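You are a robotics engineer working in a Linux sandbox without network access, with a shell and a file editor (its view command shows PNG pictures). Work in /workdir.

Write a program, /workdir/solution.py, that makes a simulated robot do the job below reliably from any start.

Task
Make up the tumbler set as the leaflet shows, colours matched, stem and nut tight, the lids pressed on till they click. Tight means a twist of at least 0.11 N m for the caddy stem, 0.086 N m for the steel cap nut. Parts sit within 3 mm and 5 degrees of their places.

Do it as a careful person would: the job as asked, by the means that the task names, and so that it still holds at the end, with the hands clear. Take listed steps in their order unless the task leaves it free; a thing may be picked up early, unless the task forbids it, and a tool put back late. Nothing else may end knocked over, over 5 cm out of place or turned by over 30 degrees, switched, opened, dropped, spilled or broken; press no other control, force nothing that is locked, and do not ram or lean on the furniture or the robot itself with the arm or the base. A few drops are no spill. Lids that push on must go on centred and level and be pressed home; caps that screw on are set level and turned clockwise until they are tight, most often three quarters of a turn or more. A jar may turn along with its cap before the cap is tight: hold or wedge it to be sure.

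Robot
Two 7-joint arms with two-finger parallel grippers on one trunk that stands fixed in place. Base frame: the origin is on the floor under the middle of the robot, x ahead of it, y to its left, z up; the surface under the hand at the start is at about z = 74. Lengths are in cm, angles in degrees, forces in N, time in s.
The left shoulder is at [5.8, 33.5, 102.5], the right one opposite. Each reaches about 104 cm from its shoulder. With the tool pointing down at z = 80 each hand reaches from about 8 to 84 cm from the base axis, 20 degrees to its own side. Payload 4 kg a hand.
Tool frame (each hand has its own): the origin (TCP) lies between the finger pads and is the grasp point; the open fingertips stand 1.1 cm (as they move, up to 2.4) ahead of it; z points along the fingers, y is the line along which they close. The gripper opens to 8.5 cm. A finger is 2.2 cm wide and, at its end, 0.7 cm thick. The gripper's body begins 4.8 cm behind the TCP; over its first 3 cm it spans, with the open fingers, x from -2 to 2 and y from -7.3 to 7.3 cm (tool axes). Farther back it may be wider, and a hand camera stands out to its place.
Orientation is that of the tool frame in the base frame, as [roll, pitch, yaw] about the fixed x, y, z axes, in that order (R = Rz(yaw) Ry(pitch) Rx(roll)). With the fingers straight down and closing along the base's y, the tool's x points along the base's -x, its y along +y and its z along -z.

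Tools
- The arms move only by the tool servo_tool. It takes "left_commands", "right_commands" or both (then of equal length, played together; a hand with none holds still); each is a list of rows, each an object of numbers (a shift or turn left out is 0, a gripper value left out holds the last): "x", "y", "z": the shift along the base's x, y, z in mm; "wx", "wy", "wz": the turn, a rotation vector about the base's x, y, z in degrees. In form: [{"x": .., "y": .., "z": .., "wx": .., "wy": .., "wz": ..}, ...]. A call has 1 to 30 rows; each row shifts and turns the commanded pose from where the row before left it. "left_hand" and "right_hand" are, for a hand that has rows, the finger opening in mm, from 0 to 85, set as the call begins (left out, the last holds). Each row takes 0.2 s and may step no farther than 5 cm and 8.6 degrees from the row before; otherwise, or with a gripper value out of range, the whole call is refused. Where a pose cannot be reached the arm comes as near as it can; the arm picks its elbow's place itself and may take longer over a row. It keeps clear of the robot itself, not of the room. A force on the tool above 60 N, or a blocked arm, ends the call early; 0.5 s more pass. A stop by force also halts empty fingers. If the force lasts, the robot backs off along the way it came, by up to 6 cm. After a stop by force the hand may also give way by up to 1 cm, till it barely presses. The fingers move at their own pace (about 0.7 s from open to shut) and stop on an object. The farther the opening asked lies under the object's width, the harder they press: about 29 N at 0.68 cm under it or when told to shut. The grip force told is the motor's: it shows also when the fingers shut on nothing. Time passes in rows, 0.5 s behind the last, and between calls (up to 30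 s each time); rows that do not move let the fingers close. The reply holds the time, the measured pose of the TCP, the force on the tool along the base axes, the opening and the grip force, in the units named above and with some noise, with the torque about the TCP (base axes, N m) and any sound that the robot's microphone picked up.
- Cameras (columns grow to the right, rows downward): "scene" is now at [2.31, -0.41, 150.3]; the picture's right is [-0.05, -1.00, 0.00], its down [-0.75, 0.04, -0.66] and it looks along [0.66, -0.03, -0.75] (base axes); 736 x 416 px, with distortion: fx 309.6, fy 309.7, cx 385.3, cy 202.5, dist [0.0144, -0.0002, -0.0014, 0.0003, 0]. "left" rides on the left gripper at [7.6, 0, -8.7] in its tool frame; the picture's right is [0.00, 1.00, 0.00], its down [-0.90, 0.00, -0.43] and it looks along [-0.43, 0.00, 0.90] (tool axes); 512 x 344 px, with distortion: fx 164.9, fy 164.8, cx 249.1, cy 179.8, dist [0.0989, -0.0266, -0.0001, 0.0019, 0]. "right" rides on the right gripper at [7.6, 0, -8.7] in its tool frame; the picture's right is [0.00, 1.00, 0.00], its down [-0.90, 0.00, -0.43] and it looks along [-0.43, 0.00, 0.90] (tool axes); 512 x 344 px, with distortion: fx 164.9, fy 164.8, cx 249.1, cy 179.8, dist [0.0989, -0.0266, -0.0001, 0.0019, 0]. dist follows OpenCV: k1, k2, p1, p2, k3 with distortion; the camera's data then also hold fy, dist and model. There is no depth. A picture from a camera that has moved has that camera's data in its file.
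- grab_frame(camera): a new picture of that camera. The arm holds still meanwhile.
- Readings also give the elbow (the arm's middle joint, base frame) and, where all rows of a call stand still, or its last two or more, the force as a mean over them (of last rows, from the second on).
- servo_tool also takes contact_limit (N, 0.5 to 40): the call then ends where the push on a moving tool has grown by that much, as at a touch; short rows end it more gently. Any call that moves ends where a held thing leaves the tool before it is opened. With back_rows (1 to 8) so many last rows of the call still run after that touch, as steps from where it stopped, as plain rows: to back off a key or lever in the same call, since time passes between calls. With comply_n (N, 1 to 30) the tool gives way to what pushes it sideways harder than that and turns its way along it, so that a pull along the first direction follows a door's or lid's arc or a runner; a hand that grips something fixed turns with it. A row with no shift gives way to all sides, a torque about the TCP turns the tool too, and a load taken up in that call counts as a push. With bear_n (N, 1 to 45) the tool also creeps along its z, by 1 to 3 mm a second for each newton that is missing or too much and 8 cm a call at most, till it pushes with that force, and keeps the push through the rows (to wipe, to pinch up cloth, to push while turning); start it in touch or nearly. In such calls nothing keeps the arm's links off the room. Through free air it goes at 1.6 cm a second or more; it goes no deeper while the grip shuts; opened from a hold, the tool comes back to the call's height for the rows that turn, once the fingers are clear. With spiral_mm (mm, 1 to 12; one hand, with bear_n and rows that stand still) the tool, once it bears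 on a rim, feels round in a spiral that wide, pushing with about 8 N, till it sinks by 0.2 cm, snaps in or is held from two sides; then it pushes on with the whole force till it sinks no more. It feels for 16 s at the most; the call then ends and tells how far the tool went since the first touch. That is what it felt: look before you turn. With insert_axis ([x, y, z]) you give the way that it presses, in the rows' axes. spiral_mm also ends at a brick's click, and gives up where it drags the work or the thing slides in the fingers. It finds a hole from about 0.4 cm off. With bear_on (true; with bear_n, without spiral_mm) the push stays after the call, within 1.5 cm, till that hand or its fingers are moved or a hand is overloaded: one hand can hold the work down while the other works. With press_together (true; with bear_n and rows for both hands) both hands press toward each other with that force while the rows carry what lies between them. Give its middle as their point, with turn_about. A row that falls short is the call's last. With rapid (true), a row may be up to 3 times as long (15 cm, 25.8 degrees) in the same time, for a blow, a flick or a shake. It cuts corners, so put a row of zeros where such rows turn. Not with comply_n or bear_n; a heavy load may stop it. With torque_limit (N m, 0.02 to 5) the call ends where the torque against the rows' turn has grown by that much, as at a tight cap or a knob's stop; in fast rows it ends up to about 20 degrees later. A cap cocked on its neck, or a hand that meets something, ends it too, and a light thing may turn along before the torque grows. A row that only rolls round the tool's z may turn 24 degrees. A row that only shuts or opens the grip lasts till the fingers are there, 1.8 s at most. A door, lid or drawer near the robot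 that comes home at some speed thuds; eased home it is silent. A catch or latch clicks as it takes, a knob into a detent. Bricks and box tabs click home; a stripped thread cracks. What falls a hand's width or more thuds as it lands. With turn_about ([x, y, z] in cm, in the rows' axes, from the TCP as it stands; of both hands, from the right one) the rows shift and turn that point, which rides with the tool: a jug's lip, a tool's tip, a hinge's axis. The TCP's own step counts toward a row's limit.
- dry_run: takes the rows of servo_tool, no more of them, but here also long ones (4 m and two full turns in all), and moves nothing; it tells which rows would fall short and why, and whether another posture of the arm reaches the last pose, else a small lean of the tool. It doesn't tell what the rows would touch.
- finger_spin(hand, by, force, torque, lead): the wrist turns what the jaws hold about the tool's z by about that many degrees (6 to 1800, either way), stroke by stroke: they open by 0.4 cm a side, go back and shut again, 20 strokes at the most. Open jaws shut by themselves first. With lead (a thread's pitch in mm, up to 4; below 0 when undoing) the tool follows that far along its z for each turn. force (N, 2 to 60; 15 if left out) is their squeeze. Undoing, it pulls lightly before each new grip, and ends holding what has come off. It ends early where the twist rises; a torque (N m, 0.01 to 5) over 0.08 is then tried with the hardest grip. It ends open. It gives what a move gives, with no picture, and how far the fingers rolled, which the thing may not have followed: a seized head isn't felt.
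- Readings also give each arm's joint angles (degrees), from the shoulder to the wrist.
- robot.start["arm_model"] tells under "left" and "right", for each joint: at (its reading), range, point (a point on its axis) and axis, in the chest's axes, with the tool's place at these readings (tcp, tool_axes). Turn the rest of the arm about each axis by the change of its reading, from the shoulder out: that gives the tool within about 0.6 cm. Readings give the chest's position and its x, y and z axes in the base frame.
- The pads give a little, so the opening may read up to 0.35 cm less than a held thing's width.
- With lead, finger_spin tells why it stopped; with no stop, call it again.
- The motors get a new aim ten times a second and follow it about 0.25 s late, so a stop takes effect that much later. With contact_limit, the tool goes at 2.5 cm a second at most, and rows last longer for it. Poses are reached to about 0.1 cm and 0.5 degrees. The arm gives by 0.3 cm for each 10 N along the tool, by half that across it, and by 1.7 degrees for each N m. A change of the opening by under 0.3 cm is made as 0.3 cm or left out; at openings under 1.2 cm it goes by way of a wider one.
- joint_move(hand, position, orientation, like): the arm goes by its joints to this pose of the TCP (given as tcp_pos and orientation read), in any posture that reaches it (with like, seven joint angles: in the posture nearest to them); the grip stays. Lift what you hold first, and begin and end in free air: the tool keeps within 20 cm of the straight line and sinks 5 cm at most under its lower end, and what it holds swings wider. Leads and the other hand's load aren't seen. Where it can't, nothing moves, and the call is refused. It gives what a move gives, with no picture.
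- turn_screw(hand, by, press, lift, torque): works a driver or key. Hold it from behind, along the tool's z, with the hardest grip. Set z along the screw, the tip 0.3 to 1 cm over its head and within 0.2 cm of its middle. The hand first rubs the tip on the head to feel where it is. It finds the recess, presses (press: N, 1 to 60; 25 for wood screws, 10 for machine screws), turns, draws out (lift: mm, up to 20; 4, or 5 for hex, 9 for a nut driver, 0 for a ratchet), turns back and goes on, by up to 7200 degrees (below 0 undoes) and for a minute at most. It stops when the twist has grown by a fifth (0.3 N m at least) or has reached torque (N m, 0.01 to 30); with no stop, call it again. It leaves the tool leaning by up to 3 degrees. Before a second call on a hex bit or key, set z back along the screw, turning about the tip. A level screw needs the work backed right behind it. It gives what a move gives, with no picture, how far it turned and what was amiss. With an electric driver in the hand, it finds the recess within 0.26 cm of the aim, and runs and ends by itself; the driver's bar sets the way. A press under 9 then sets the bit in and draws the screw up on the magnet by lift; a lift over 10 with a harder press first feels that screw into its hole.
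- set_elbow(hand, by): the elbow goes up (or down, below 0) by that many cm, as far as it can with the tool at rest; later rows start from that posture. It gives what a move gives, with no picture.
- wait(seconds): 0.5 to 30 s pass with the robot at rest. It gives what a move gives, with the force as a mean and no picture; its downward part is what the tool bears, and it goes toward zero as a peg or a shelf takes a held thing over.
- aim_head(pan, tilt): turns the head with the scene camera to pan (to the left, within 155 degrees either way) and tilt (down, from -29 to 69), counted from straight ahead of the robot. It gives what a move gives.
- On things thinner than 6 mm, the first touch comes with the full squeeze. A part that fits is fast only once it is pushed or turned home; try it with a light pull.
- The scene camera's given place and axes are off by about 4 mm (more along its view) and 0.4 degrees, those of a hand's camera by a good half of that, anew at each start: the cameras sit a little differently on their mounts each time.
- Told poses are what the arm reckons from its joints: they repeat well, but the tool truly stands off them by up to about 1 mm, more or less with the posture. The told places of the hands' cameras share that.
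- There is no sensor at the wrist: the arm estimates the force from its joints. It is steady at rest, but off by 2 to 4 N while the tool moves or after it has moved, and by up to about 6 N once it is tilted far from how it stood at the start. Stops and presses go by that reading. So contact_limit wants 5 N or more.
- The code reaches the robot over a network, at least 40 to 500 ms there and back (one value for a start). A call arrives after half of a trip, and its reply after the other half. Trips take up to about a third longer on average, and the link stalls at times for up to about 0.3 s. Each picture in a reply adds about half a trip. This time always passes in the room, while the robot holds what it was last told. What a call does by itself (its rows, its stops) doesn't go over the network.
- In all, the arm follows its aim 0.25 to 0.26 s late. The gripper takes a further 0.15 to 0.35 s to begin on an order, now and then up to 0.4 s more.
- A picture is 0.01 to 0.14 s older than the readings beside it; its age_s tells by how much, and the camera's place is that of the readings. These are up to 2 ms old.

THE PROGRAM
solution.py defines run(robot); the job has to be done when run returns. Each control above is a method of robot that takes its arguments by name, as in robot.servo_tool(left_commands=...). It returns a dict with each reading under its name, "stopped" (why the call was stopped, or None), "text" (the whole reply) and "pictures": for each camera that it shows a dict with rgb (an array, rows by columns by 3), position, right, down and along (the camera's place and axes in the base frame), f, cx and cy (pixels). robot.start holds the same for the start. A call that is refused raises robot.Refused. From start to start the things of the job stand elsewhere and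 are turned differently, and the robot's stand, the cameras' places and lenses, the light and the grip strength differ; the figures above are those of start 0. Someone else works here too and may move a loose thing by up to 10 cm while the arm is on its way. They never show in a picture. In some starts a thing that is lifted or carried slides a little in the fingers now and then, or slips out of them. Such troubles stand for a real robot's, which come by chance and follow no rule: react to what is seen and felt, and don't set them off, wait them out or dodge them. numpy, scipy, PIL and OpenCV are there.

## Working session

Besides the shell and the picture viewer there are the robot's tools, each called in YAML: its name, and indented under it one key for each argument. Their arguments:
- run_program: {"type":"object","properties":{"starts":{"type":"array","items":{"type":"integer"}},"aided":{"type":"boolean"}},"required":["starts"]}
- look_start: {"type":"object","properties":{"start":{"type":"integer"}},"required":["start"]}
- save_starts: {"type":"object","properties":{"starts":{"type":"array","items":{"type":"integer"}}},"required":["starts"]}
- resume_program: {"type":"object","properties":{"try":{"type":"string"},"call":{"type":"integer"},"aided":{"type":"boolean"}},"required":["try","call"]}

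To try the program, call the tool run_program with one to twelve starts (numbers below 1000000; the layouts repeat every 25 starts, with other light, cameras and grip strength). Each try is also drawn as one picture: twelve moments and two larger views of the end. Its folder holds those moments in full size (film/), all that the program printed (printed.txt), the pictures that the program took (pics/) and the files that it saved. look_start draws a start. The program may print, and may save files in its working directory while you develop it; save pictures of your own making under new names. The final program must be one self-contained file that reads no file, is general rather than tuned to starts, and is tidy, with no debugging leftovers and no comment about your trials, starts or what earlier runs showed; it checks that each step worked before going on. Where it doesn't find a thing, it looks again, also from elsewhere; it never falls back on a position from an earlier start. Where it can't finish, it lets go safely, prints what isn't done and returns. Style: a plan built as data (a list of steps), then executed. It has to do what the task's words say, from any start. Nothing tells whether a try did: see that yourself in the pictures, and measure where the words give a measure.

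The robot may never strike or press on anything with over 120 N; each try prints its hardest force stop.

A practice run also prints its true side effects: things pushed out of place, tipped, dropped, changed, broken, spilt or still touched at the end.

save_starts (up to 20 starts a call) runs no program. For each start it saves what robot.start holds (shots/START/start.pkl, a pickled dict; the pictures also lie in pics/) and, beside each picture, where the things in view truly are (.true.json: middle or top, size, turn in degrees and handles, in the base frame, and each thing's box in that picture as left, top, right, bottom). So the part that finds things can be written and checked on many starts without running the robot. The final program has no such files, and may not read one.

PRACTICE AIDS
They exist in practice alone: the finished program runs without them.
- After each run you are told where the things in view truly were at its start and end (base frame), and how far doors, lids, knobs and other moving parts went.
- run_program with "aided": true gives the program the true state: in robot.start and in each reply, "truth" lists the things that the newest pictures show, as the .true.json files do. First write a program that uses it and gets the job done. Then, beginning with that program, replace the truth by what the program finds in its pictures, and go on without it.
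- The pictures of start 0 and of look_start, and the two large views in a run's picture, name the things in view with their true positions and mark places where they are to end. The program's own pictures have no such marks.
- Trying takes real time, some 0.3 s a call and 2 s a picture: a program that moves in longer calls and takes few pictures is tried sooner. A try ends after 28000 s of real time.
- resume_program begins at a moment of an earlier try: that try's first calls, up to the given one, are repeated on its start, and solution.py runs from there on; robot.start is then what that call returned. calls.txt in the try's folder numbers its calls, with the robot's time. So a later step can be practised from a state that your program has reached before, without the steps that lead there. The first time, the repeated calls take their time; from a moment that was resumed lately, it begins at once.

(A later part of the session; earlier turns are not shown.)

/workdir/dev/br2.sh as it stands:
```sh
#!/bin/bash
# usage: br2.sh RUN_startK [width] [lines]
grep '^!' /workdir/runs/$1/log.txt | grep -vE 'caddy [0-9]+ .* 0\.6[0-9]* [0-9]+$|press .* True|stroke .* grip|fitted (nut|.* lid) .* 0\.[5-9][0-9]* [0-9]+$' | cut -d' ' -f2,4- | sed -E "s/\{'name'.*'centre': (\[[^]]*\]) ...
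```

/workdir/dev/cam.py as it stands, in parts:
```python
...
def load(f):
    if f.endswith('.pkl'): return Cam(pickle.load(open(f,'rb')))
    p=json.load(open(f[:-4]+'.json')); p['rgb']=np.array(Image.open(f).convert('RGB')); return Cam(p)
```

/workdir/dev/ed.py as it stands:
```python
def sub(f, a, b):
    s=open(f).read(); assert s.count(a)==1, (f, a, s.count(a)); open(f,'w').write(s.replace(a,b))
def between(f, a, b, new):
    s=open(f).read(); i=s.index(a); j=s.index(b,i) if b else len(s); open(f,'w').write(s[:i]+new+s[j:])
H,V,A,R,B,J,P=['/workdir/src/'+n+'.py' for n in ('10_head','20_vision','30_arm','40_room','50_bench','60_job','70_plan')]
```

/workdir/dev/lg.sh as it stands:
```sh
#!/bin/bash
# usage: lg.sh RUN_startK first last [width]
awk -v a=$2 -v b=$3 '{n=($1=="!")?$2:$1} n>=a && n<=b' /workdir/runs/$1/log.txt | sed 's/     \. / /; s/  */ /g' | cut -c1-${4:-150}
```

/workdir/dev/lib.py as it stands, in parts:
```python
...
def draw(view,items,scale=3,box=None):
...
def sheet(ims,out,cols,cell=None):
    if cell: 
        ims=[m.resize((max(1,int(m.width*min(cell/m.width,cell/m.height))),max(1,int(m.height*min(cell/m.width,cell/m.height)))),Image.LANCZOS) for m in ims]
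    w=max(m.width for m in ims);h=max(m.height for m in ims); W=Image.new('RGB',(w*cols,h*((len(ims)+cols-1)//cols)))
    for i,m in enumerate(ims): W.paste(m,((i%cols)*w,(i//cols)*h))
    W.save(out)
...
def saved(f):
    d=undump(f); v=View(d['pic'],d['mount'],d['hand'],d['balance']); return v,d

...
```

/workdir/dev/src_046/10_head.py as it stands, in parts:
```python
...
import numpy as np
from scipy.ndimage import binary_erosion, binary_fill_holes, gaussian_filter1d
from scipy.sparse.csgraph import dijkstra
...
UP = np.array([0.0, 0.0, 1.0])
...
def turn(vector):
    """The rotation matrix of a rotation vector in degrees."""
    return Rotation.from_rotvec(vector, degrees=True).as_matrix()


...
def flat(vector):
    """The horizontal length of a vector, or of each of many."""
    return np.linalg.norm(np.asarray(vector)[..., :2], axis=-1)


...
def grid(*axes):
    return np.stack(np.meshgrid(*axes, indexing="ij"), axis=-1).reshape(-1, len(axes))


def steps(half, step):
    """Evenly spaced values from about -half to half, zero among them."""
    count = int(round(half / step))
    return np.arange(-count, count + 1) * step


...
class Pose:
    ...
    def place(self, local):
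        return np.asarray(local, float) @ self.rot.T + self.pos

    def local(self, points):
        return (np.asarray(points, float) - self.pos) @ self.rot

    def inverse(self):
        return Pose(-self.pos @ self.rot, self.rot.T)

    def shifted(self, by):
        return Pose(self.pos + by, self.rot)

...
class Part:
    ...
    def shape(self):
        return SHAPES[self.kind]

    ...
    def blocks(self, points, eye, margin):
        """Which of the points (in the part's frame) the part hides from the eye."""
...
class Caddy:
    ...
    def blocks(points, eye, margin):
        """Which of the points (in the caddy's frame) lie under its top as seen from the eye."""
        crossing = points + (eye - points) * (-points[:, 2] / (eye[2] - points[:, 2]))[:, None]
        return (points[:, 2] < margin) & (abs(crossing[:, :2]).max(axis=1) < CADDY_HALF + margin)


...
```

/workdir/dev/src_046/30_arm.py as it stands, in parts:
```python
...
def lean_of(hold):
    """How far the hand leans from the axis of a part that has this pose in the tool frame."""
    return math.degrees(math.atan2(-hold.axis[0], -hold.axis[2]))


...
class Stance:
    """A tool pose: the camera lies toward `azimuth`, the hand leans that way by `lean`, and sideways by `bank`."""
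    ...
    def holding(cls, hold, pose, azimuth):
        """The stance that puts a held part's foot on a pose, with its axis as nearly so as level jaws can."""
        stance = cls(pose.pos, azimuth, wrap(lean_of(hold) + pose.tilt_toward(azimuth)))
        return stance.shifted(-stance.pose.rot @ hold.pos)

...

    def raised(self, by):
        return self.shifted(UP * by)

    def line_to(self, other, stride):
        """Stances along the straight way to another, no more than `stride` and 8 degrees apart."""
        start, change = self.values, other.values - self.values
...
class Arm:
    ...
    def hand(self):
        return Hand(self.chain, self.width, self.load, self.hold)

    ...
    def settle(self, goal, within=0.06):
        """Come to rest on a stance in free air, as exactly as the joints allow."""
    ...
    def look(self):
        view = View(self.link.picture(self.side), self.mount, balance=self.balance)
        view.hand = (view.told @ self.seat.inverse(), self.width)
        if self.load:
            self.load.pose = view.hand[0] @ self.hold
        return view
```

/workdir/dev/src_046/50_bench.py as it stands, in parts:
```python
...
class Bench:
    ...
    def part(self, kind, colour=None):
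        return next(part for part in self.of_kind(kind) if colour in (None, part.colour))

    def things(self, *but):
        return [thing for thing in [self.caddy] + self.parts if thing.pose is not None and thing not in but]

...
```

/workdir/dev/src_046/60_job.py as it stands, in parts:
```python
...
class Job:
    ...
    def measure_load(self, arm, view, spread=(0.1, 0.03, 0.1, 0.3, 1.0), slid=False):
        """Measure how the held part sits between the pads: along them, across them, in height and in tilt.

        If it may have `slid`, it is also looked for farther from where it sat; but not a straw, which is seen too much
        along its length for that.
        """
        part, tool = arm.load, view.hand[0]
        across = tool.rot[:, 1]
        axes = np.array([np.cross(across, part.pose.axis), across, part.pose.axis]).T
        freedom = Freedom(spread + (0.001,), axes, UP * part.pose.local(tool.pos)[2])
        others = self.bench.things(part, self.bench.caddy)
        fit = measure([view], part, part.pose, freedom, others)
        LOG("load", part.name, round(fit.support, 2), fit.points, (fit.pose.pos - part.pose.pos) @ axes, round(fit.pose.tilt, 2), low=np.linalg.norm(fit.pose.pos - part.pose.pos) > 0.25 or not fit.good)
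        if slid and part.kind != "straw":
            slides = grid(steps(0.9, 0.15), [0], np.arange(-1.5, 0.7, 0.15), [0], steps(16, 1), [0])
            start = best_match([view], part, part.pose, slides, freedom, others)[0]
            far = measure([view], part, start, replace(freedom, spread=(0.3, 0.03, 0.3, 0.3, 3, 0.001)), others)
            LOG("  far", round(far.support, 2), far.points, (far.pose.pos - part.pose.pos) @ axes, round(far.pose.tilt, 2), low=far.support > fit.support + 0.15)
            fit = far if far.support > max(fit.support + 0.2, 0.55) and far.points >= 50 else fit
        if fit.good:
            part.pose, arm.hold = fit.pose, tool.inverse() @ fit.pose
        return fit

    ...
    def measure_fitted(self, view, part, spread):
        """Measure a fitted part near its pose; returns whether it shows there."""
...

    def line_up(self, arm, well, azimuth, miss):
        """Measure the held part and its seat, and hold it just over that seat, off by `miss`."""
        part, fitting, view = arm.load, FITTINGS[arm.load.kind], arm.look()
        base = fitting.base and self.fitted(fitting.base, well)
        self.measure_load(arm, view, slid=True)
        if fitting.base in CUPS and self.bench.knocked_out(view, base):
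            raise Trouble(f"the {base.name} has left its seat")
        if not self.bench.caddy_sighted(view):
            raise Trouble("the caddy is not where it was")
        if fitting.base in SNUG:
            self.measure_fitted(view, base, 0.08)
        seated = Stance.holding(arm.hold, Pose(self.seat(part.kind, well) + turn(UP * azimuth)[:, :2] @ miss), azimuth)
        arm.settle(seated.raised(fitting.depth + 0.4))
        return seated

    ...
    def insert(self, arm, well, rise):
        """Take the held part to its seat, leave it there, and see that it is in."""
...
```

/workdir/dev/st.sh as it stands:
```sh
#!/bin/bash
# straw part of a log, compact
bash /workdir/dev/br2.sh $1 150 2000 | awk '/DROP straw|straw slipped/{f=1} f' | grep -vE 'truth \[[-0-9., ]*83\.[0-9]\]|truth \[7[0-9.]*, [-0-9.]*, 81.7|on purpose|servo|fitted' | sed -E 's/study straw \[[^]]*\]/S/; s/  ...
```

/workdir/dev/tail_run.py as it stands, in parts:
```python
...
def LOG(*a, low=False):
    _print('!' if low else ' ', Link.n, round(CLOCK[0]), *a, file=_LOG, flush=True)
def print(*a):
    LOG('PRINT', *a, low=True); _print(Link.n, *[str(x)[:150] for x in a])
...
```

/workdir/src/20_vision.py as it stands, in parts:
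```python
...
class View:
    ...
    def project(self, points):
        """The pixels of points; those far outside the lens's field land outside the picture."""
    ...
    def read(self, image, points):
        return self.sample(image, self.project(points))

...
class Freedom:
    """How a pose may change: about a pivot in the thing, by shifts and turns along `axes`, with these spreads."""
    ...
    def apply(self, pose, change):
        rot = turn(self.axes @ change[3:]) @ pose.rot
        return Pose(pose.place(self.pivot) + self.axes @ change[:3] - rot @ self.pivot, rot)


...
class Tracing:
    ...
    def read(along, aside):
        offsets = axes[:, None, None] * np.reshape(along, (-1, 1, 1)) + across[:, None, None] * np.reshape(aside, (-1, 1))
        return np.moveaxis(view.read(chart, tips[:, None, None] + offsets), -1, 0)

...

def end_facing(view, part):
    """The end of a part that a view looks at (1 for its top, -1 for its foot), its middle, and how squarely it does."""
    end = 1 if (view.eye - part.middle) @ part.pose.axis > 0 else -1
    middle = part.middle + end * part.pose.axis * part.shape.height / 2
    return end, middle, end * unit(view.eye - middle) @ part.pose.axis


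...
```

View /tmp/a.png

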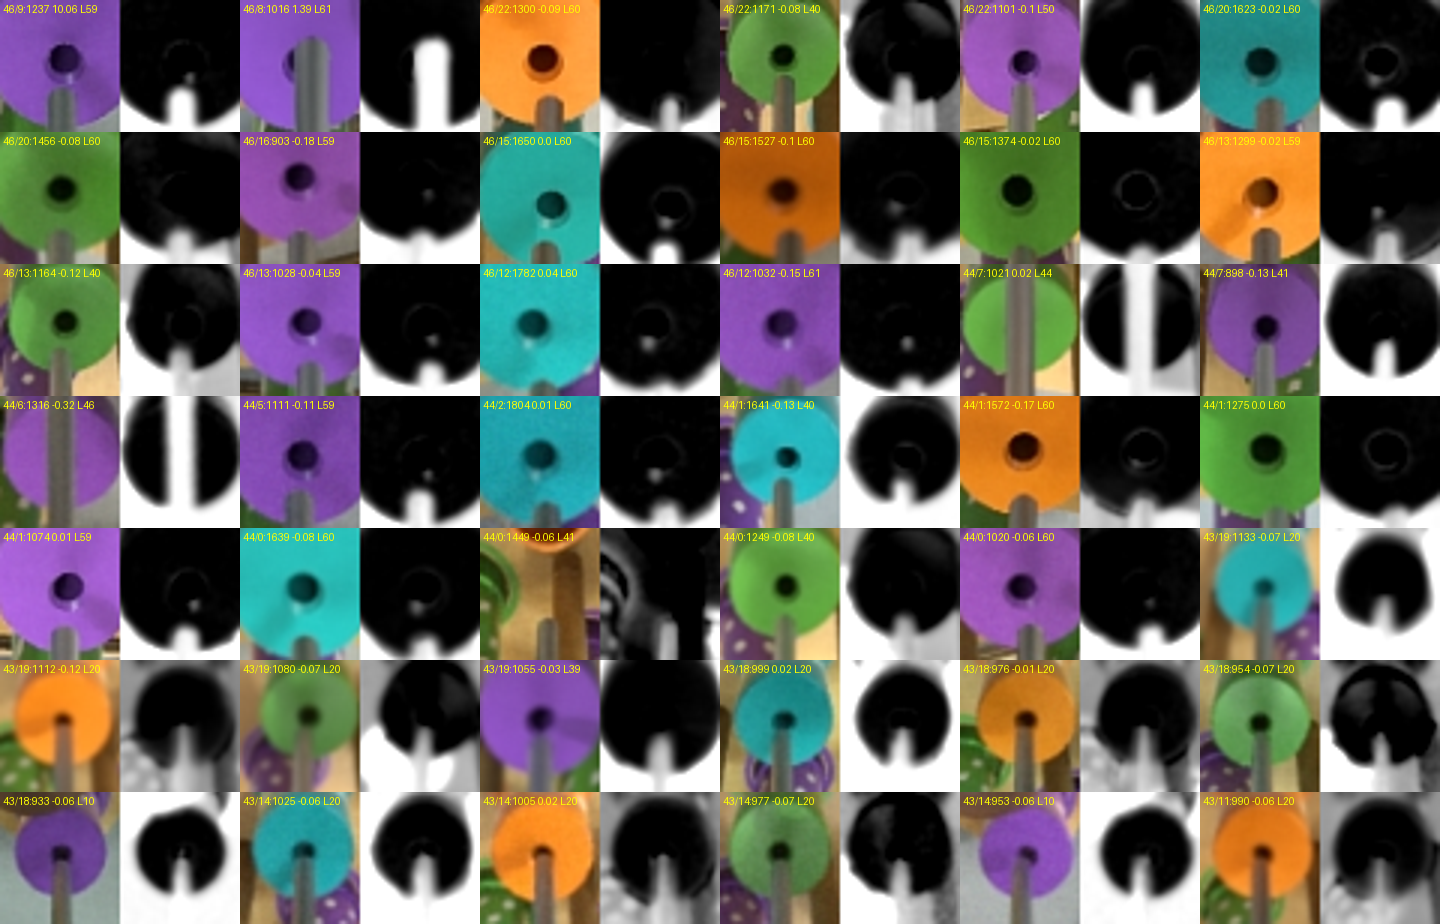

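```bash
cd /workdir && sed -n 1,14p src/10_head.py && cat > /tmp/p1.py <<'E'
exec(open('/workdir/dev/ed.py').read())
sub(V,'''def end_facing(view, part):''','''def measure_foot(view, straw, freedom, lid):
    """The pose of a held straw, swung about the pads, in which it best covers the dull streak that it makes on a lid."""
    def cover(pose):
        hidden = straw.blocks(pose.local(points), pose.local(view.eye), 0.0)
        return votes[hidden].sum() - 0.3 * np.linalg.norm(pose.pos - straw.pose.pos)

    across = steps(2, 0.08)
    spots = grid(across, across, [lid.shape.height])
    points, on_lid = lid.pose.place(spots), abs(flat(spots) - 1.3) < 0.7
    shades = view.read(view.smooth / view.balance + 1, points)
    shades = shades / shades.sum(axis=1, keepdims=True) - 1 / 3
    usual = np.median(shades[on_lid], axis=0)
    dull = on_lid * (1 - shades @ usual / (usual @ usual))
    votes = on_lid * (dull - np.maximum(maximum_filter(dull.reshape(len(across), -1), 13).ravel() / 2, 0.15))
    pose = straw.pose
    for scale in (1, 0.2):
        swings = scale * grid([0], [0], [0], steps(4, 0.5), steps(12, 1), [0])
        pose = max((freedom.apply(pose, swing) for swing in swings), key=cover)
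    return pose


def end_facing(view, part):''')
sub(H,'gaussian_filter1d','gaussian_filter1d, maximum_filter')
E
python /tmp/p1.py; cat > /tmp/f2.py <<'E'
import sys,re,os; sys.path.insert(0,'/workdir/dev')
from lib import *
F=pickle.load(open('/tmp/feet.pkl','rb'))
ims=[];seen=set()
for r,n,s in F[::-1]:
    if r[:3] not in('046','043'): continue
    try: v,d=saved(f'/workdir/runs/{r}/v{n:03d}.pkl')
    except Exception as e: continue
    p=d['load']; lid=min([q for q in d['bench'].caddy.parts if q.kind=='lid'],key=lambda q:flat(q.pose.pos-p.pose.pos))
    tool=v.hand[0]; across=tool.rot[:,1]; axes=np.array([np.cross(across,p.pose.axis),across,p.pose.axis]).T
    fr=Freedom((1,)*6,axes,UP*p.pose.local(tool.pos)[2]); t=time.time()
    pose=measure_foot(v,p,fr,lid); e=(pose.pos-p.pose.pos)@axes
    print(r,n,s,round(lean_of(d['hold'])),e[:2],end=' | ' )
    if (r,lid.colour,s>1) in seen: continue
    seen.add((r,lid.colour,s>1))
    c=v.project(lid.pose.place(UP*1.7))
    im=draw(v,[(p,pose,[])],4,(c[0]-20,c[1]-20,c[0]+20,c[1]+26))
    ImageDraw.Draw(im).text((3,3),f'{r[1:3]}/{r[9:]}:{n} {s}\n{e[:2]}',fill=(255,255,0)); ims.append(im)
print(time.time()-t)
sheet(ims[:36],'/tmp/a.png',9)
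E
export OMP_NUM_THREADS=1; python /tmp/f2.py | sed 's/_start/\//g; s/  */ /g'
```

```text
"""Make up the tumbler set: stem, grip, nut, boots, tumblers, lids and straws, in the leaflet's order.

Lengths are in cm, angles in degrees, forces in N; places are in the base frame unless said otherwise.
"""
import math
from copy import copy
from dataclasses import dataclass, field, replace
from functools import cache
from itertools import islice, permutations, product

import cv2
import numpy as np
from scipy.ndimage import binary_erosion, binary_fill_holes, gaussian_filter1d
from scipy.sparse.csgraph import dijkstra
046/9 1237 10.06 59 [-0.67 -0. ] | 046/9 1232 10.06 60 [-0.48 -0.29] | 046/9 1228 10.05 60 [-0.34 -0.38] | 046/9 1224 10.06 60 [-0.19 -0.38] | 046/9 1220 10.07 60 [-0.1 -0.41] | 046/9 1215 10.07 60 [-0.05 -0.41] | 046/9 1211 10.07 60 [-0. -0.43] | 046/9 1207 10.08 60 [ 0.14 -0.62] | 046/9 1141 10.01 59 [-0.92 0.1 ] | 046/9 1136 10.04 59 [-0.68 0.07] | 046/9 1130 10.06 59 [-0.63 0. ] | 046/9 1126 10.07 59 [-0.53 -0.12] | 046/9 1122 10.07 60 [-0.19 -0.38] | 046/9 1118 10.08 60 [-0.14 -0.41] | 046/9 1112 10.08 60 [ 0.05 -0.62] | 046/9 1108 10.15 60 [ 0.14 -0.69] | 046/9 1042 10.06 60 [0.43 0. ] | 046/9 1038 10.12 60 [0.62 0.17] | 046/9 1033 10.11 60 [ 0.62 -0. ] | 046/9 1029 10.06 59 [0.77 0.12] | 046/9 1024 10.09 59 [0.52 0.33] | 046/9 1018 10.16 59 [ 0.48 -0. ] | 046/9 1014 10.15 59 [0.48 0. ] | 046/9 1008 10.15 59 [0.62 0.07] | 046/8 1016 1.39 61 [-1.81 -0. ] | 046/8 1011 9.81 61 [-1.01 -0. ] | 046/8 1006 9.9 61 [-0.81 0.02] | 046/8 1000 9.9 60 [-0.86 -0. ] | 046/8 996 9.94 60 [-0.67 -0.05] | 046/8 992 9.93 60 [-0.48 -0.02] | 046/8 986 9.99 60 [-0.58 -0.05] | 046/22 1300 -0.09 60 [0.09 0.07] | 046/22 1296 9.97 59 [0.1 0.07] | 046/22 1291 9.94 60 [0.33 0.17] | 046/22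 1171 -0.08 40 [0.05 0.03] | 046/22 1101 -0.1 50 [-0.15 0.02] | 046/22 1039 10.03 42 [ 0.56 -0.64] | 046/22 1035 10.05 41 [0.92 0.2 ] | 046/22 1030 10.07 41 [ 0.82 -0.56] | 046/22 1024 10.06 41 [ 1.02 -0.15] | 046/22 1020 10.04 40 [ 0.82 -0.2 ] | 046/22 1016 10.04 40 [ 0.72 -0.1 ] | 046/22 1011 10.04 40 [ 0.77 -0.15] | 046/22 1006 10.05 40 [ 0.67 -0.05] | 046/20 1623 -0.02 60 [-0.14 0.21] | 046/20 1618 9.94 60 [-0.05 0.28] | 046/20 1614 9.96 60 [0.28 0.4 ] | 046/20 1456 -0.08 60 [ 0.05 -0.02] | 046/16 903 -0.18 59 [0.14 0.17] | 046/15 1650 0.0 60 [0.24 0.07] | 046/15 1527 -0.1 60 [-0.05 0.07] | 046/15 1523 9.93 60 [-0.09 0.07] | 046/15 1518 9.91 60 [0.1 0.12] | 046/15 1374 -0.02 60 [0.19 0.05] | 046/13 1299 -0.02 59 [-0.19 0.05] | 046/13 1295 9.96 59 [0.05 0.22] | 046/13 1290 9.96 59 [0.19 0.31] | 046/13 1164 -0.12 40 [ 0.05 -0.05] | 046/13 1028 -0.04 59 [0.1 0.14] | 046/12 1782 0.04 60 [0.29 0.05] | 046/12 1032 -0.15 61 [0.52 0.29] | 046/12 1027 9.9 61 [ 0.24 -0.67] | 043/19 1133 -0.07 20 [ 0.24 -0.07] | 043/19 1112 -0.12 20 [0. 0.] | 043/19 1107 9.97 20 [ 0.19 -0.02] | 043/19 1102 9.98 20 [ 0.1 -0.05] | 043/19 1080 -0.07 20 [ 0.05 -0.07] | 043/19 1055 -0.03 39 [ 0.14 -0.05] | 043/19 1051 9.75 40 [0.52 0.02] | 043/18 999 0.02 20 [ 0.28 -0.09] | 043/18 976 -0.01 20 [ 0.24 -0.05] | 043/18 954 -0.07 20 [ 0.48 -0.07] | 043/18 933 -0.06 10 [ 0.28 -0. ] | 043/14 1025 -0.06 20 [ 0.05 -0.05] | 043/14 1005 0.02 20 [0.24 0.07] | 043/14 1001 10.12 20 [0.24 0.02] | 043/14 977 -0.07 20 [ 0.1 -0.02] | 043/14 953 -0.06 10 [ 0.38 -0.07] | 043/11 990 -0.06 20 [ 0.14 -0.07] | 043/11 970 -0.09 10 [ 0.33 -0.12] | 043/11 947 -0.09 30 [ 0.19 -0. ] | 043/11 941 9.82 30 [ 0.14 -0.02] | 0.35410499572753906<string>:1036: RuntimeWarning: invalid value encountered in divide
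```

View /tmp/a.png

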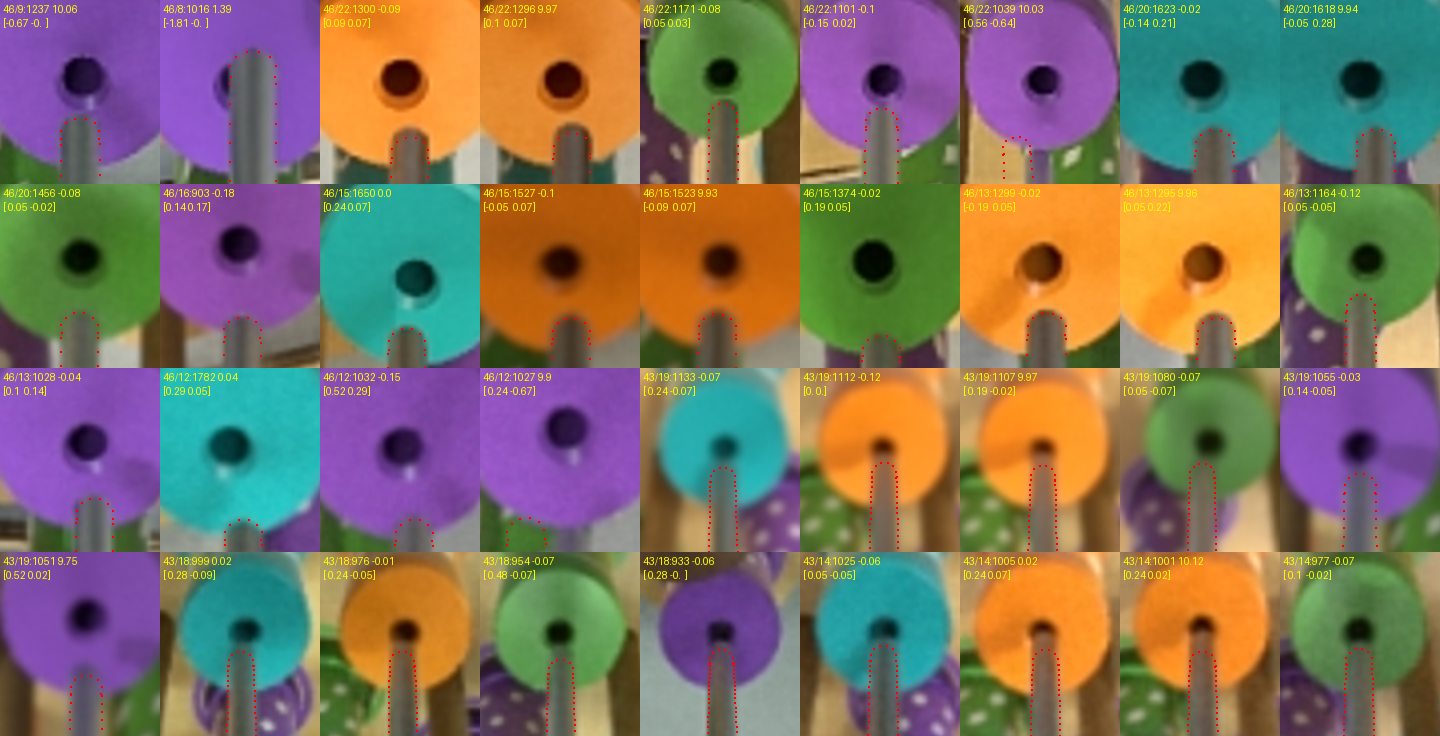

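```bash
cd /workdir && cat > /tmp/p2.py <<'E'
exec(open('/workdir/dev/ed.py').read())
sub(V,'''def measure_foot(view, straw, freedom, lid):''','''def between_pads(part, tool, spread):
    """The freedom of a held part: along the pads, across them and along its axis, and in tilt about the TCP."""
    across = tool.rot[:, 1]
    axes = np.array([np.cross(across, part.pose.axis), across, part.pose.axis]).T
    return Freedom(spread + (0.001,), axes, UP * part.pose.local(tool.pos)[2])


def measure_foot(view, straw, lid):''')
sub(V,'''    pose = straw.pose
    for scale in (1, 0.2):''','''    pose, freedom = straw.pose, between_pads(straw, view.hand[0], (0,) * 5)
    for scale in (1, 0.2):''')
sub(V,'(usual @ usual))','(usual @ usual + 1e-6))')
sub(J,'''        across = tool.rot[:, 1]
        axes = np.array([np.cross(across, part.pose.axis), across, part.pose.axis]).T
        freedom = Freedom(spread + (0.001,), axes, UP * part.pose.local(tool.pos)[2])
        others = self.bench.things(part, self.bench.caddy)
''','''        freedom, others = between_pads(part, tool, spread), self.bench.things(part, self.bench.caddy)
''')
s=open(J).read().replace('- part.pose.pos) @ axes','- part.pose.pos) @ freedom.axes'); open(J,'w').write(s)
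sub(J,'''    def line_up(self, arm, well, azimuth, miss):''','''    def find_foot(self, arm, lid, azimuth):
        """Hold a straw just over a lid, beside the hole, to see how it has swung between the pads."""
        straw, foot = arm.load, Pose(lid.pose.place(UP * (lid.shape.height + 0.5)) + turn(UP * azimuth) @ [0.6, 1.1, 0])
        for _ in range(4):
            arm.settle(Stance.holding(arm.hold, foot, azimuth), 0.15)
            view = arm.look()
            pose = measure_foot(view, straw, lid)
            arm.hold = view.hand[0].inverse() @ pose
            LOG("foot", (pose.pos - straw.pose.pos) @ turn(UP * azimuth), round(lean_of(arm.hold)), low=True)
            if flat(pose.pos - straw.pose.pos) < 0.35:
                break

    def line_up(self, arm, well, azimuth, miss):''')
sub(J,'''            self.measure_fitted(view, base, 0.08)
''','''            self.measure_fitted(view, base, 0.08)
        if part.kind == "straw" and part.studied:
            self.find_foot(arm, base, azimuth)
''')
E
python /tmp/p2.py; bash dev/br2.sh 046_start8 150 400 | tail -62
```

```text
690 study orange tumbler [52.66 -10.2 75.6 ] [53.3 -11.48 81.71] [0.15 -0.35 0.92] 0.85 328 3
690 ends 0.45 3
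690 truth [53.3, -11.5, 81.6] 23
690 truth [71.0, -24.7, 75.4] 0
700  near right tumbler in: the fingers met something on their way to the orange tumbler
715 study orange tumbler [52.66 -10.2 75.6 ] [53.26 -11.47 81.62] [0.15 -0.36 0.92] 0.78 322 3
715 ends 0.45 3
715 truth [53.2, -11.5, 81.6] 23
715 truth [71.0, -24.7, 75.4] 0
724  near right tumbler in: the fingers met something on their way to the orange tumbler
740 study orange tumbler [52.66 -10.2 75.6 ] [53.26 -11.46 81.64] [0.15 -0.37 0.92] 0.76 331 3
740 ends 0.45 3
740 truth [53.2, -11.5, 81.6] 23
740 truth [71.0, -24.7, 75.4] 0
750  near right tumbler in: the fingers met something on their way to the orange tumbler
765 study orange tumbler [52.66 -10.2 75.6 ] [53.25 -11.5 81.61] [0.14 -0.37 0.92] 0.75 329 3
765 ends 0.46 3
765 truth [53.2, -11.5, 81.6] 23
765 truth [71.0, -24.7, 75.4] 0
775  near right tumbler in: the fingers met something on their way to the orange tumbler
775 PRINT GAVE UP put the near right tumbler in
786 . servo l [67.98, 20.55, 87.4] F [0.8, 0.1, -1.7] w 0.0 18.0 stopped in row 9 (left hand): the held thing left the tool
786  near left tumbler in: the teal tumbler slipped out of the fingers
802 study teal tumbler [68.8 20.8 75.25] [68.39 20.54 79.35] [-0. -0. 1.] 0.86 393 3
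802 ends 0.34 3
802 truth [68.5, 20.5, 79.3] 0
802 truth [68.2, -33.5, 75.4] 0
812 grip teal tumbler left [68.13 20.57 83.53 168.61 18.13 -0.04] 4.11 30.7
843 lower purple lid 0.57
849 lower purple lid 0.53
942 . servo r {'right_hand': 20.0} [65.52, -3.63, 101.97] F [1.2, -0.7, 0.4] w 1.95 0.0 heard: thud
942 DROP straw [65.75 -3.5 95.48] 8/12
943  far left straw in: the straw slipped out (on purpose)
956 study straw [65.75 -3.5 75.25] [66.11 1.06 76.28] [-0.26 0.93 -0.24] 1.02 313 3
969 study straw [66.11 1.06 75.25] [65.89 0.95 75.95] [-0.25 0.95 -0.18] 0.9 615 6
969 truth [65.9, 1.0, 76.2] 104
969 truth [75.1, -28.2, 81.7] 0
969 truth [75.1, -33.4, 81.7] 0
969 truth [75.1, -38.6, 81.7] 0
978 grip straw left [64.13 7.61 76.9 -75.2 -40.44 -0.03] 1.17 30.8
990 lower straw 9.99
994 lower straw 9.93
998 lower straw 9.94
1004 lower straw 9.9
1009 lower straw 9.9
1014 lower straw 9.81
1019 lower straw 1.39
1021 load straw 0.2 99 [-0.1 -0.02 -0.01] 0.68
1021 caddy 13 [0.07 0.12 -0. ] -12.4 0.54 261
1021 caddy 13 [0.07 0.12 -0. ] -12.5 0.53 261
1021  far left straw in: the caddy is not where it was
1029 load straw 0.18 99 [-0.02 -0.02 0.01] 0.5
1029 caddy 13 [-0. 0.23 0. ] -12.7 0.57 261
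1029  far left straw in: the caddy is not where it was
1038 load straw 0.35 100 [0.02 0.02 -0.12] 0.5
1038 caddy 13 [-0.04 0.09 0. ] -12.4 0.53 261
1038 caddy 13 [-0.7 -0.49 -0. ] -4.4 0.42 235
1038  far left straw in: the caddy is not where it was
1047 load straw 0.4 100 [0.04 0.02 -0.11] 0.26
1047 caddy 13 [-0.01 0.23 0. ] -12.7 0.57 274
1047  far left straw in: the caddy is not where it was
1047 PRINT GAVE UP put the far left straw in
```

```bash
cd /workdir && bash dev/lg.sh 046_start8 660 702 190 | grep -v ' any ' | tail -42; cat > /tmp/g1.py <<'E'
import sys,re,os; sys.path.insert(0,'/workdir/dev')
from lib import *
ims=[]
for a in sys.argv[1:]:
    r,n=a.split(':'); fs=sorted(glob.glob(f'/workdir/runs/{r}/v*.pkl'),key=lambda f:abs(int(re.findall(r'v(\d+)',f)[-1])-int(n)))
    v,d=saved(fs[0]); b=d['bench']
    im=draw(v,[(p,p.pose,b.things(p)) for p in b.things()],1) if os.environ.get('M') else Image.fromarray(v.image.astype(np.uint8))
    im=im.resize((720,484)); ImageDraw.Draw(im).text((3,3),r+' '+os.path.basename(fs[0]),fill=(255,255,0)); ims.append(im)
sheet(ims,'/tmp/a.png',2)
E
python /tmp/g1.py 046_start8:697 046_start8:684 046_start8:840 046_start8:1021
```

```text
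 672 1102 servo l [51.69, 5.56, 88.07] F [-1.4, -1.0, -1.3] w 4.16 31.0 
 673 1106 servo l [51.71, -8.5, 88.51] F [0.5, 1.0, -0.3] w 4.16 30.5 
 674 1107 servo l {'left_hand': 50.0} [52.25, -10.18, 88.19] F [-0.5, -0.8, 1.9] w 4.99 0.2 
! 674 1107 DROP orange tumbler [ 52.62 -10.09 84. ] 23/24
 675 1109 servo l [52.24, -10.17, 88.2] F [-0.5, -0.7, 1.9] w 4.99 0.1 
! 675 1109 PRINT put the near right tumbler in: the orange tumbler slipped out (on purpose)
 675 1109 route left [[52, -10, 88, -170, 18, 0], [52, -10, 90, -170, 18, 0]]
 676 1110 servo l [52.19, -10.23, 90.02] F [-0.8, -0.8, -0.7] w 4.99 0.1 
 677 1111 servo l [52.2, -10.21, 90.01] F [-0.8, -0.8, -0.8] w 4.99 0.1 
 678 1117 servo l [41.95, 51.9, 104.08] F [0.2, -0.4, 0.0] w 4.99 0.0 
 678 1117 route right [[42, -52, 104, 135, 0, 0], [48, -15, 92, 195, 12, 0], [50, -12, 88, 210, 15, 0]]
 679 1121 servo r [49.73, -11.81, 88.06] F [1.0, 0.7, 1.1] w 6.01 0.0 
 680 1122 servo r [49.72, -11.82, 88.11] F [1.3, 0.5, 0.8] w 6.01 0.1 
 681 1124 servo r {'right_hand': 85.0} [49.71, -11.82, 88.11] F [1.3, 0.7, 0.8] w 8.53 0.0 
 682 1124 route right [[50, -12, 88, -150, 15, 0], [50, -16, 94, -231, -7, 0], [53, -14, 88, -270, -15, 0]]
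 683 1129 servo r [52.67, -13.52, 88.12] F [-0.6, 0.8, 1.7] w 8.53 0.1 
 684 1130 servo r [52.68, -13.49, 88.13] F [-0.7, 0.9, 1.6] w 8.53 0.0 
 685 1130 route right [[53, -14, 88, 90, -15, 0], [50, -16, 94, -24, 7, 0], [52, -17, 91, -61, 15, 0], [54, -13, 88, -75, 15, 0]]
 686 1135 servo r [50.5, -15.86, 93.53] F [0.7, -0.7, 0.5] w 8.53 0.1 
 687 1137 set_e r {'by': -6.0850720116685295} [50.48, -15.88, 93.52] F [0.7, -0.2, 1.6] w 8.53 0.0 
 688 1140 servo r [53.5, -13.53, 88.09] F [-1.6, -0.8, 0.6] w 8.53 0.0 
 689 1141 servo r [53.5, -13.52, 88.09] F [-1.7, -1.1, 0.5] w 8.53 0.2 
! 690 1141 study orange tumbler [ 52.66 -10.2 75.6 ] [ 53.3 -11.48 81.71] [ 0.15 -0.35 0.92] 0.85 328 3
! 690 1141 ends 0.45 3
! 690 1141 truth [53.3, -11.5, 81.6] 23
! 690 1141 truth [71.0, -24.7, 75.4] 0
 691 1145 servo r {'right_hand': 85.0} [53.5, -13.52, 88.09] F [-1.8, -0.9, 0.6] w 8.53 0.0 
 691 1145 route right [[54, -13, 88, -75, 15, 0], [53, -15, 93, -69, 7, 0], [50, -12, 96, -37, 7, -1], [49, -13, 91, 137, 7, -9], [54, -13, 90, 193, 14, -22]]
 692 1152 servo r [49.09, -13.17, 90.51] F [0.5, -1.4, 2.8] w 8.53 0.1 
 693 1153 servo r [49.69, -13.22, 90.45] F [2.6, -0.6, 1.6] w 8.53 0.1 
 694 1155 set_e r {'by': 10.667670607633312} [49.64, -13.18, 90.4] F [0.6, -0.8, 1.1] w 8.53 0.1 
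 695 1157 servo r [53.71, -13.05, 89.59] F [-0.3, -0.2, 1.4] w 8.53 0.0 
 696 1159 set_e r {'by': 9.62677911194919} [53.7, -12.99, 89.63] F [-0.5, -0.9, 0.6] w 8.53 0.0 
 697 1160 servo r [53.72, -13.0, 89.63] F [0.5, -0.8, 0.5] w 8.53 0.1 
 698 1160 sight orange tumbler [ 0.01 -0.02 -0.02] 22.3 0.89
 699 1162 servo r {'right_hand': 52.0} [53.72, -12.99, 89.61] F [0.6, -0.7, 1.3] w 5.2 0.1 
 700 1163 servo r {'contact_limit': 10} [53.79, -13.08, 88.37] F [0.6, -2.1, 3.7] w 5.2 0.1 stopped in row 4 (right hand): touch
! 700 1163 PRINT put the near right tumbler in: the fingers met something on their way to the orange tumbler
 700 1163 route right [[54, -13, 88, -167, 14, -21], [54, -13, 90, -167, 14, -21]]
 701 1164 servo r [53.66, -12.97, 89.91] F [0.1, -1.1, -0.3] w 5.2 0.2 
 702 1166 servo r [53.67, -12.98, 89.9] F [0.0, -1.0, 0.2] w 5.2 0.1 
 702 1166 route right [[54, -13, 90, -167, 14, -21], [50, -12, 88, -150, 15, 0]]
```

View /tmp/a.png

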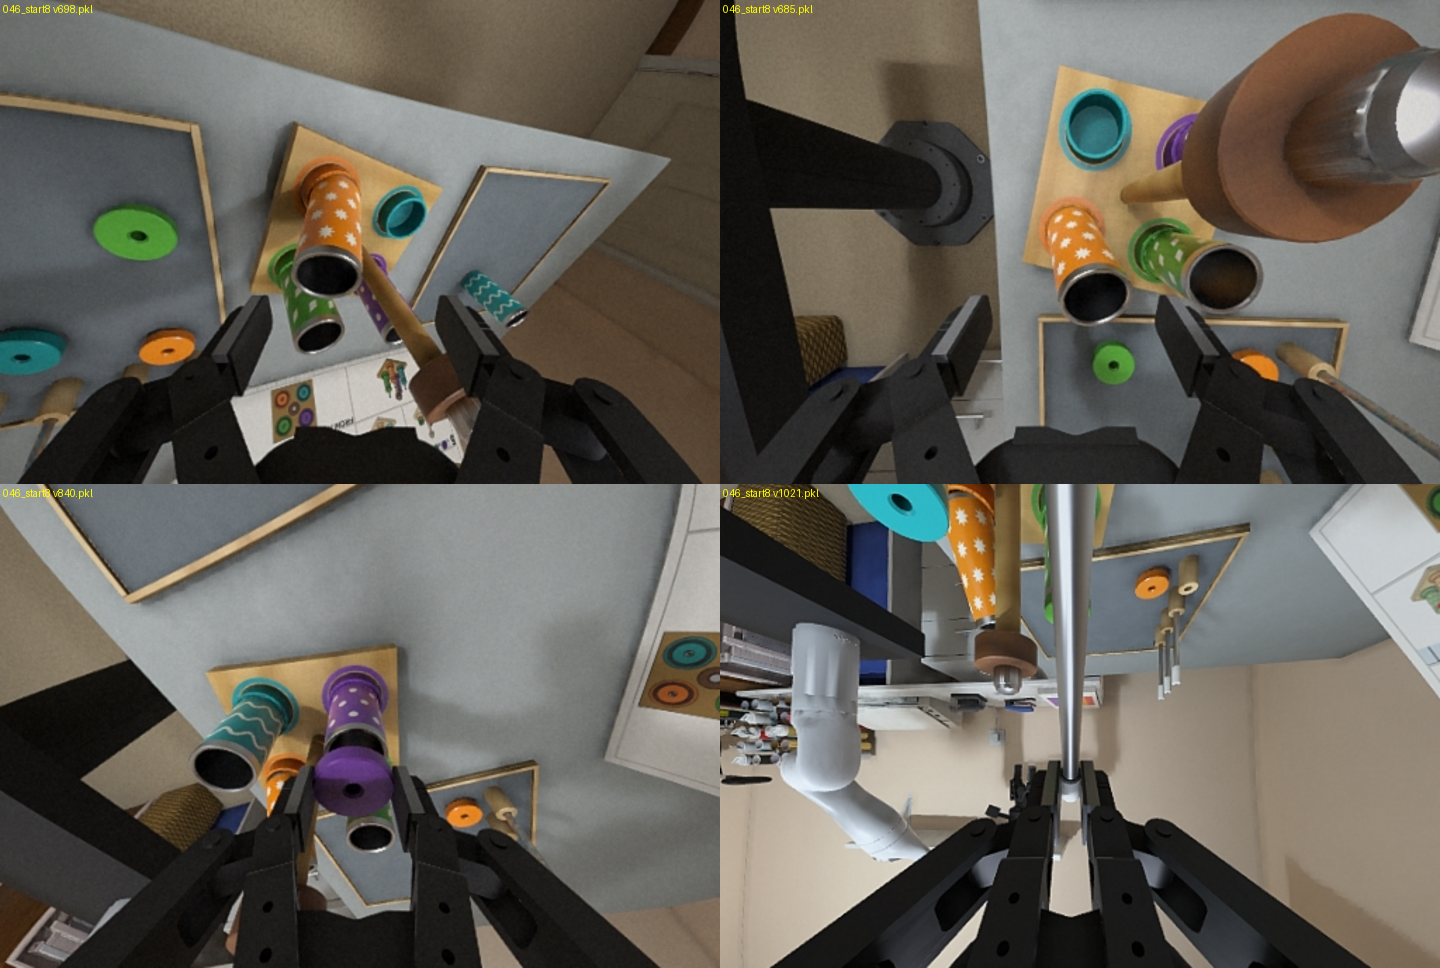

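```bash
cd /workdir && cat > /tmp/p3.py <<'E'
exec(open('/workdir/dev/ed.py').read())
sub(A,'''    def raised(self, by):
        return self.shifted(UP * by)
''','''    def raised(self, by):
        """Moved upward, square to the line on which the jaws close."""
        azimuth, bank = math.radians(self.azimuth), math.radians(self.bank)
        return self.shifted(by * (UP * math.cos(bank) + np.array([math.sin(azimuth), -math.cos(azimuth), 0]) * math.sin(bank)))
''')
E
python /tmp/p3.py; bash dev/st.sh 046_start16 | sed -n 1,70p
```

```text
853 DROP [67.1 -8.51 93.49] 6/13
884 S [70.0 -0.51 74.52] [-0.02 1. 0.02] 0.99 675 6
     T [69.9, -0.4, 74.5] 89
897 grip left [69.9 6.09 76.87 -89.22 -28.55 -0. ] 1.15 26.5
926 DROP [71.2 -23.07 88.19] 1/14
954 S [63.6 -19.14 75.6 ] [-0.72 0.69 -0.01] 0.8 769 6
     T [63.6, -19.1, 75.5] 90
963 grip right [67.5 -22.88 77.85 136.19 0.54 -0. ] 0.0 17.5
963  the jaws missed the
993 S [63.5 -19.29 75.6 ] [-0.74 0.67 -0.01] 0.76 790 6
     T [63.5, -19.3, 75.5] 90
1003 grip right [67.5 -23.02 77.83 137.51 0.33 -0. ] 0.0 17.1
1003  the jaws missed the
1032 S [62.0 -20.82 75.49] [-0.73 0.68 0.03] 0.9 790 6
     T [62.0, -20.8, 75.3] 87
1042 grip right [64.1 -22.79 77.61 136.99 -1.79 0.01] 0.0 16.9
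1042  the jaws missed the
1072 S [62.0 -20.82 75.5 ] [-0.73 0.68 0.03] 0.85 793 6
1083 grip right [64.1 -22.8 77.62 136.98 -1.78 0. ] 0.0 16.7
1083  the jaws missed the
1083 PRINT GAVE UP put the near right in
1095 DROP [72.8 -29.47 87.84] 0/19
1120 S [68.9 -25.7 75.12] [-0.72 0.69 0.02] 1.04 783 6
     T [68.9, -25.7, 75.1] 89
1133  the left hand does not get to its place
1144  the left hand does not get to its place
1155  the left hand does not get to its place
1166  the left hand does not get to its place
1166 PRINT GAVE UP put the near left in
1167 PRINT take the hands away: the left hand did not get through: out of reach
1169 PRINT END
```

```bash
cd /workdir && bash dev/lg.sh 046_start16 955 964 170; bash dev/lg.sh 046_start16 1122 1134 170;  python /tmp/g1.py 046_start16:960 046_start16:1128
```

```text
 955 1760 servo r {'right_hand': 85.0} [65.38, -20.11, 83.3] F [-2.4, -1.1, -0.6] w 8.5 0.2 
 955 1760 route right [[65, -20, 83, -30, 15, 0], [66, -22, 86, 65, 7, 0], [68, -23, 82, 136, 1, 0]]
 956 1765 servo r [67.63, -22.88, 81.96] F [-0.6, -4.1, -0.4] w 8.5 0.0 
 957 1767 set_e r {'by': 3.68801958850149} [67.64, -22.87, 81.97] F [-0.3, -3.4, -0.6] w 8.5 0.1 
 958 1768 servo r [67.65, -22.99, 81.84] F [-0.1, -2.6, 0.1] w 8.5 0.0 
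 959 1768 sight straw [-0.06 0.05 -0.03] 90.5 0.74
 960 1770 servo r {'right_hand': 22.0} [67.65, -22.97, 81.86] F [-0.3, -2.6, 0.1] w 2.2 0.1 
 961 1772 servo r {'contact_limit': 10} [67.58, -22.86, 78.29] F [-2.0, -1.6, 0.3] w 2.2 0.2 
 962 1774 servo r [67.61, -22.87, 77.84] F [-2.8, -1.7, 0.7] w 2.2 0.0 
 963 1775 servo r {'right_hand': 0.0} [67.62, -22.88, 77.93] F [-1.9, -2.2, 1.9] w 0.0 17.5 
! 963 1775 grip straw right [ 67.58 -22.88 77.85 136.19 0.54 -0. ] 0.0 17.5
! 963 1775 PRINT put the near right straw in: the jaws missed the straw
! 964 1776 servo r [67.58, -22.83, 79.63] F [-2.1, -1.0, -1.0] w 0.0 21.1 stopped in row 3 (right hand): the held thing left the tool; the commanded pose is now the measu
 1122 2153 servo r [45.81, -47.9, 101.8] F [-3.0, 0.9, -1.5] w 8.47 0.0 
 1123 2155 set_e r {'by': 10.19002368036982} [45.84, -47.86, 101.83] F [-3.3, -1.2, -1.4] w 8.47 0.2 
 1124 2156 servo r [41.97, -52.03, 103.89] F [-5.0, -0.4, -0.7] w 8.47 0.0 
 1124 2156 route left [[42, 52, 104, -135, 0, 0], [60, -12, 94, -51, -14, 0], [64, -21, 81, -44, -29, 0]]
 1125 2163 servo l [64.18, -21.13, 81.33] F [0.6, 0.7, -2.5] w 8.5 0.1 
 1126 2165 set_e l {'by': -3.7019527311250613} [64.23, -21.09, 81.28] F [-1.2, 0.4, -2.9] w 8.5 0.1 
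 1127 2166 servo l [64.29, -21.19, 81.42] F [-2.0, 0.8, -3.0] w 8.5 0.0 
 1128 2166 sight straw [-0.17 -0.02 -0.09] 88.4 0.73
 1129 2168 servo l {'left_hand': 22.0} [64.28, -21.19, 81.42] F [-2.0, 0.8, -3.1] w 2.17 0.1 
 1130 2170 servo l {'contact_limit': 10} [64.22, -21.17, 78.17] F [0.6, 0.6, 0.4] w 2.17 0.1 
 1131 2172 servo l [64.23, -21.2, 78.1] F [-0.6, 2.1, 5.6] w 2.17 0.7 
 1132 2173 servo l [64.19, -21.29, 78.1] F [-2.1, 1.0, 11.1] w 2.24 1.5 
 1133 2175 servo l [64.15, -21.36, 78.01] F [-2.7, 0.4, 16.6] w 2.27 2.4 
! 1133 2175 PRINT put the near left straw in: the left hand does not get to its place
 1134 2176 servo l [64.14, -20.82, 79.27] F [0.5, 1.0, -1.8] w 2.17 0.0 
```

View /tmp/a.png

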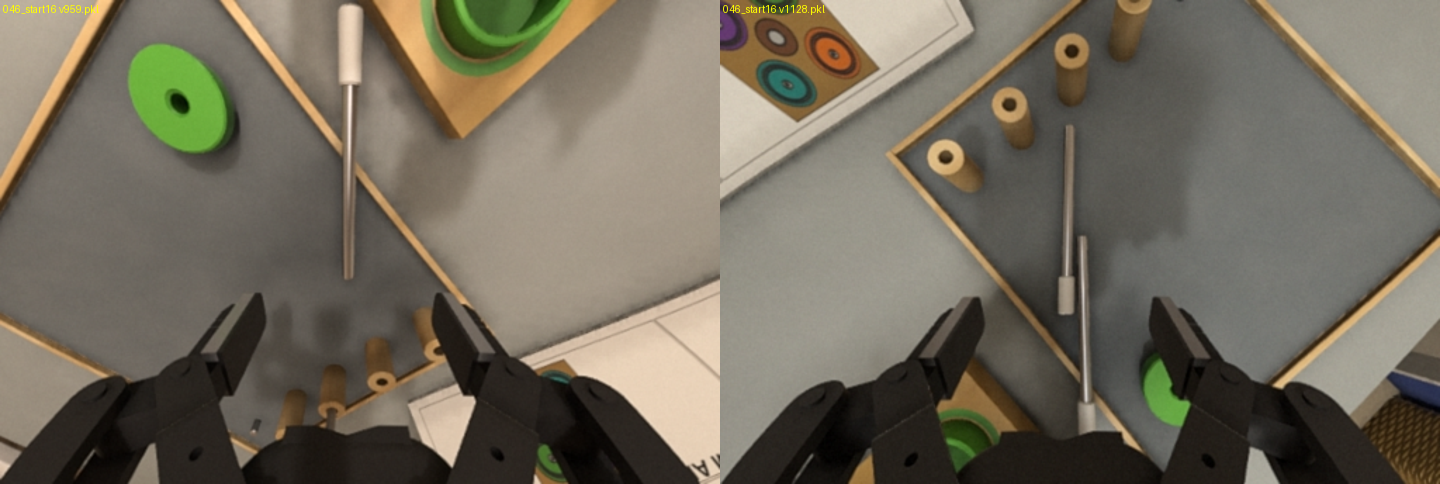

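```bash
cd /workdir && cat > /tmp/c1.py <<'E'
import glob,re,os,collections
rows=[]
for r in sorted(glob.glob('/workdir/runs/0[34]*_start*')):
    if not os.path.exists(r+'/log.txt') or int(r.split('/')[-1][:3])<34: continue
    L=[l[2:].replace('[',' ').replace(']',' ').split() for l in open(r+'/log.txt')]
    C=[(int(w[0]),int(w[3]),float(w[4]),float(w[5]),float(w[8]),int(w[9])) for w in L if len(w)==10 and w[2]=='caddy']
    for i,c in enumerate(C):
        if i and C[i-1][0]==c[0]: continue
        if c[4]<=(0.6 if c[1]>3 else 0.75):
            nxt=next((d for d in C[i+1:] if d[4]>0.7),None)
            rows.append((os.path.basename(r)[1:].replace('_start','/'),c[0],c[1],round((c[2]**2+c[3]**2)**.5,2),c[4],c[5],nxt and (nxt[0],round((nxt[2]**2+nxt[3]**2)**.5,1))))
for x in rows: print(*x,end=' | ')
E
python /tmp/c1.py
```

```text
36/9 165 1 0.46 0.66 98 (174, 0.4) | 37/15 750 11 0.15 0.56 469 (792, 0.3) | 38/12 315 3 0.4 0.49 63 (315, 1.0) | 38/12 322 3 0.41 0.75 64 (322, 0.6) | 39/1 103 0 0.14 0.75 77 (112, 0.2) | 39/18 574 6 0.35 0.26 593 None | 39/18 578 6 0.47 0.19 527 None | 39/23 110 0 0.42 0.0 0 (114, 0.0) | 39/23 118 0 0.42 0.0 0 (123, 0.0) | 39/23 127 0 0.42 0.0 0 None | 39/24 113 0 0.42 0.0 0 (118, 0.1) | 39/24 122 0 0.42 0.0 0 (126, 0.0) | 39/24 130 0 0.42 0.0 0 None | 43/19 777 8 0.21 0.6 314 (824, 0.1) | 43/19 956 12 0.05 0.6 394 (1051, 0.4) | 44/0 969 15 0.35 0.6 478 (979, 0.2) | 44/0 1631 18 0.18 0.55 410 None | 44/2 951 14 0.18 0.58 384 None | 46/8 1021 13 0.14 0.54 261 None | 46/8 1029 13 0.23 0.57 261 None | 46/8 1038 13 0.1 0.53 261 None | 46/8 1047 13 0.23 0.57 274 None | 46/9 1000 15 0.33 0.58 454 (1004, 0.2) | 46/9 1358 16 0.3 0.55 467 None | 46/9 1367 16 0.06 0.56 468 None | 46/9 1377 16 0.07 0.58 561 None | 46/9 1387 16 0.08 0.57 550 None |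 
```

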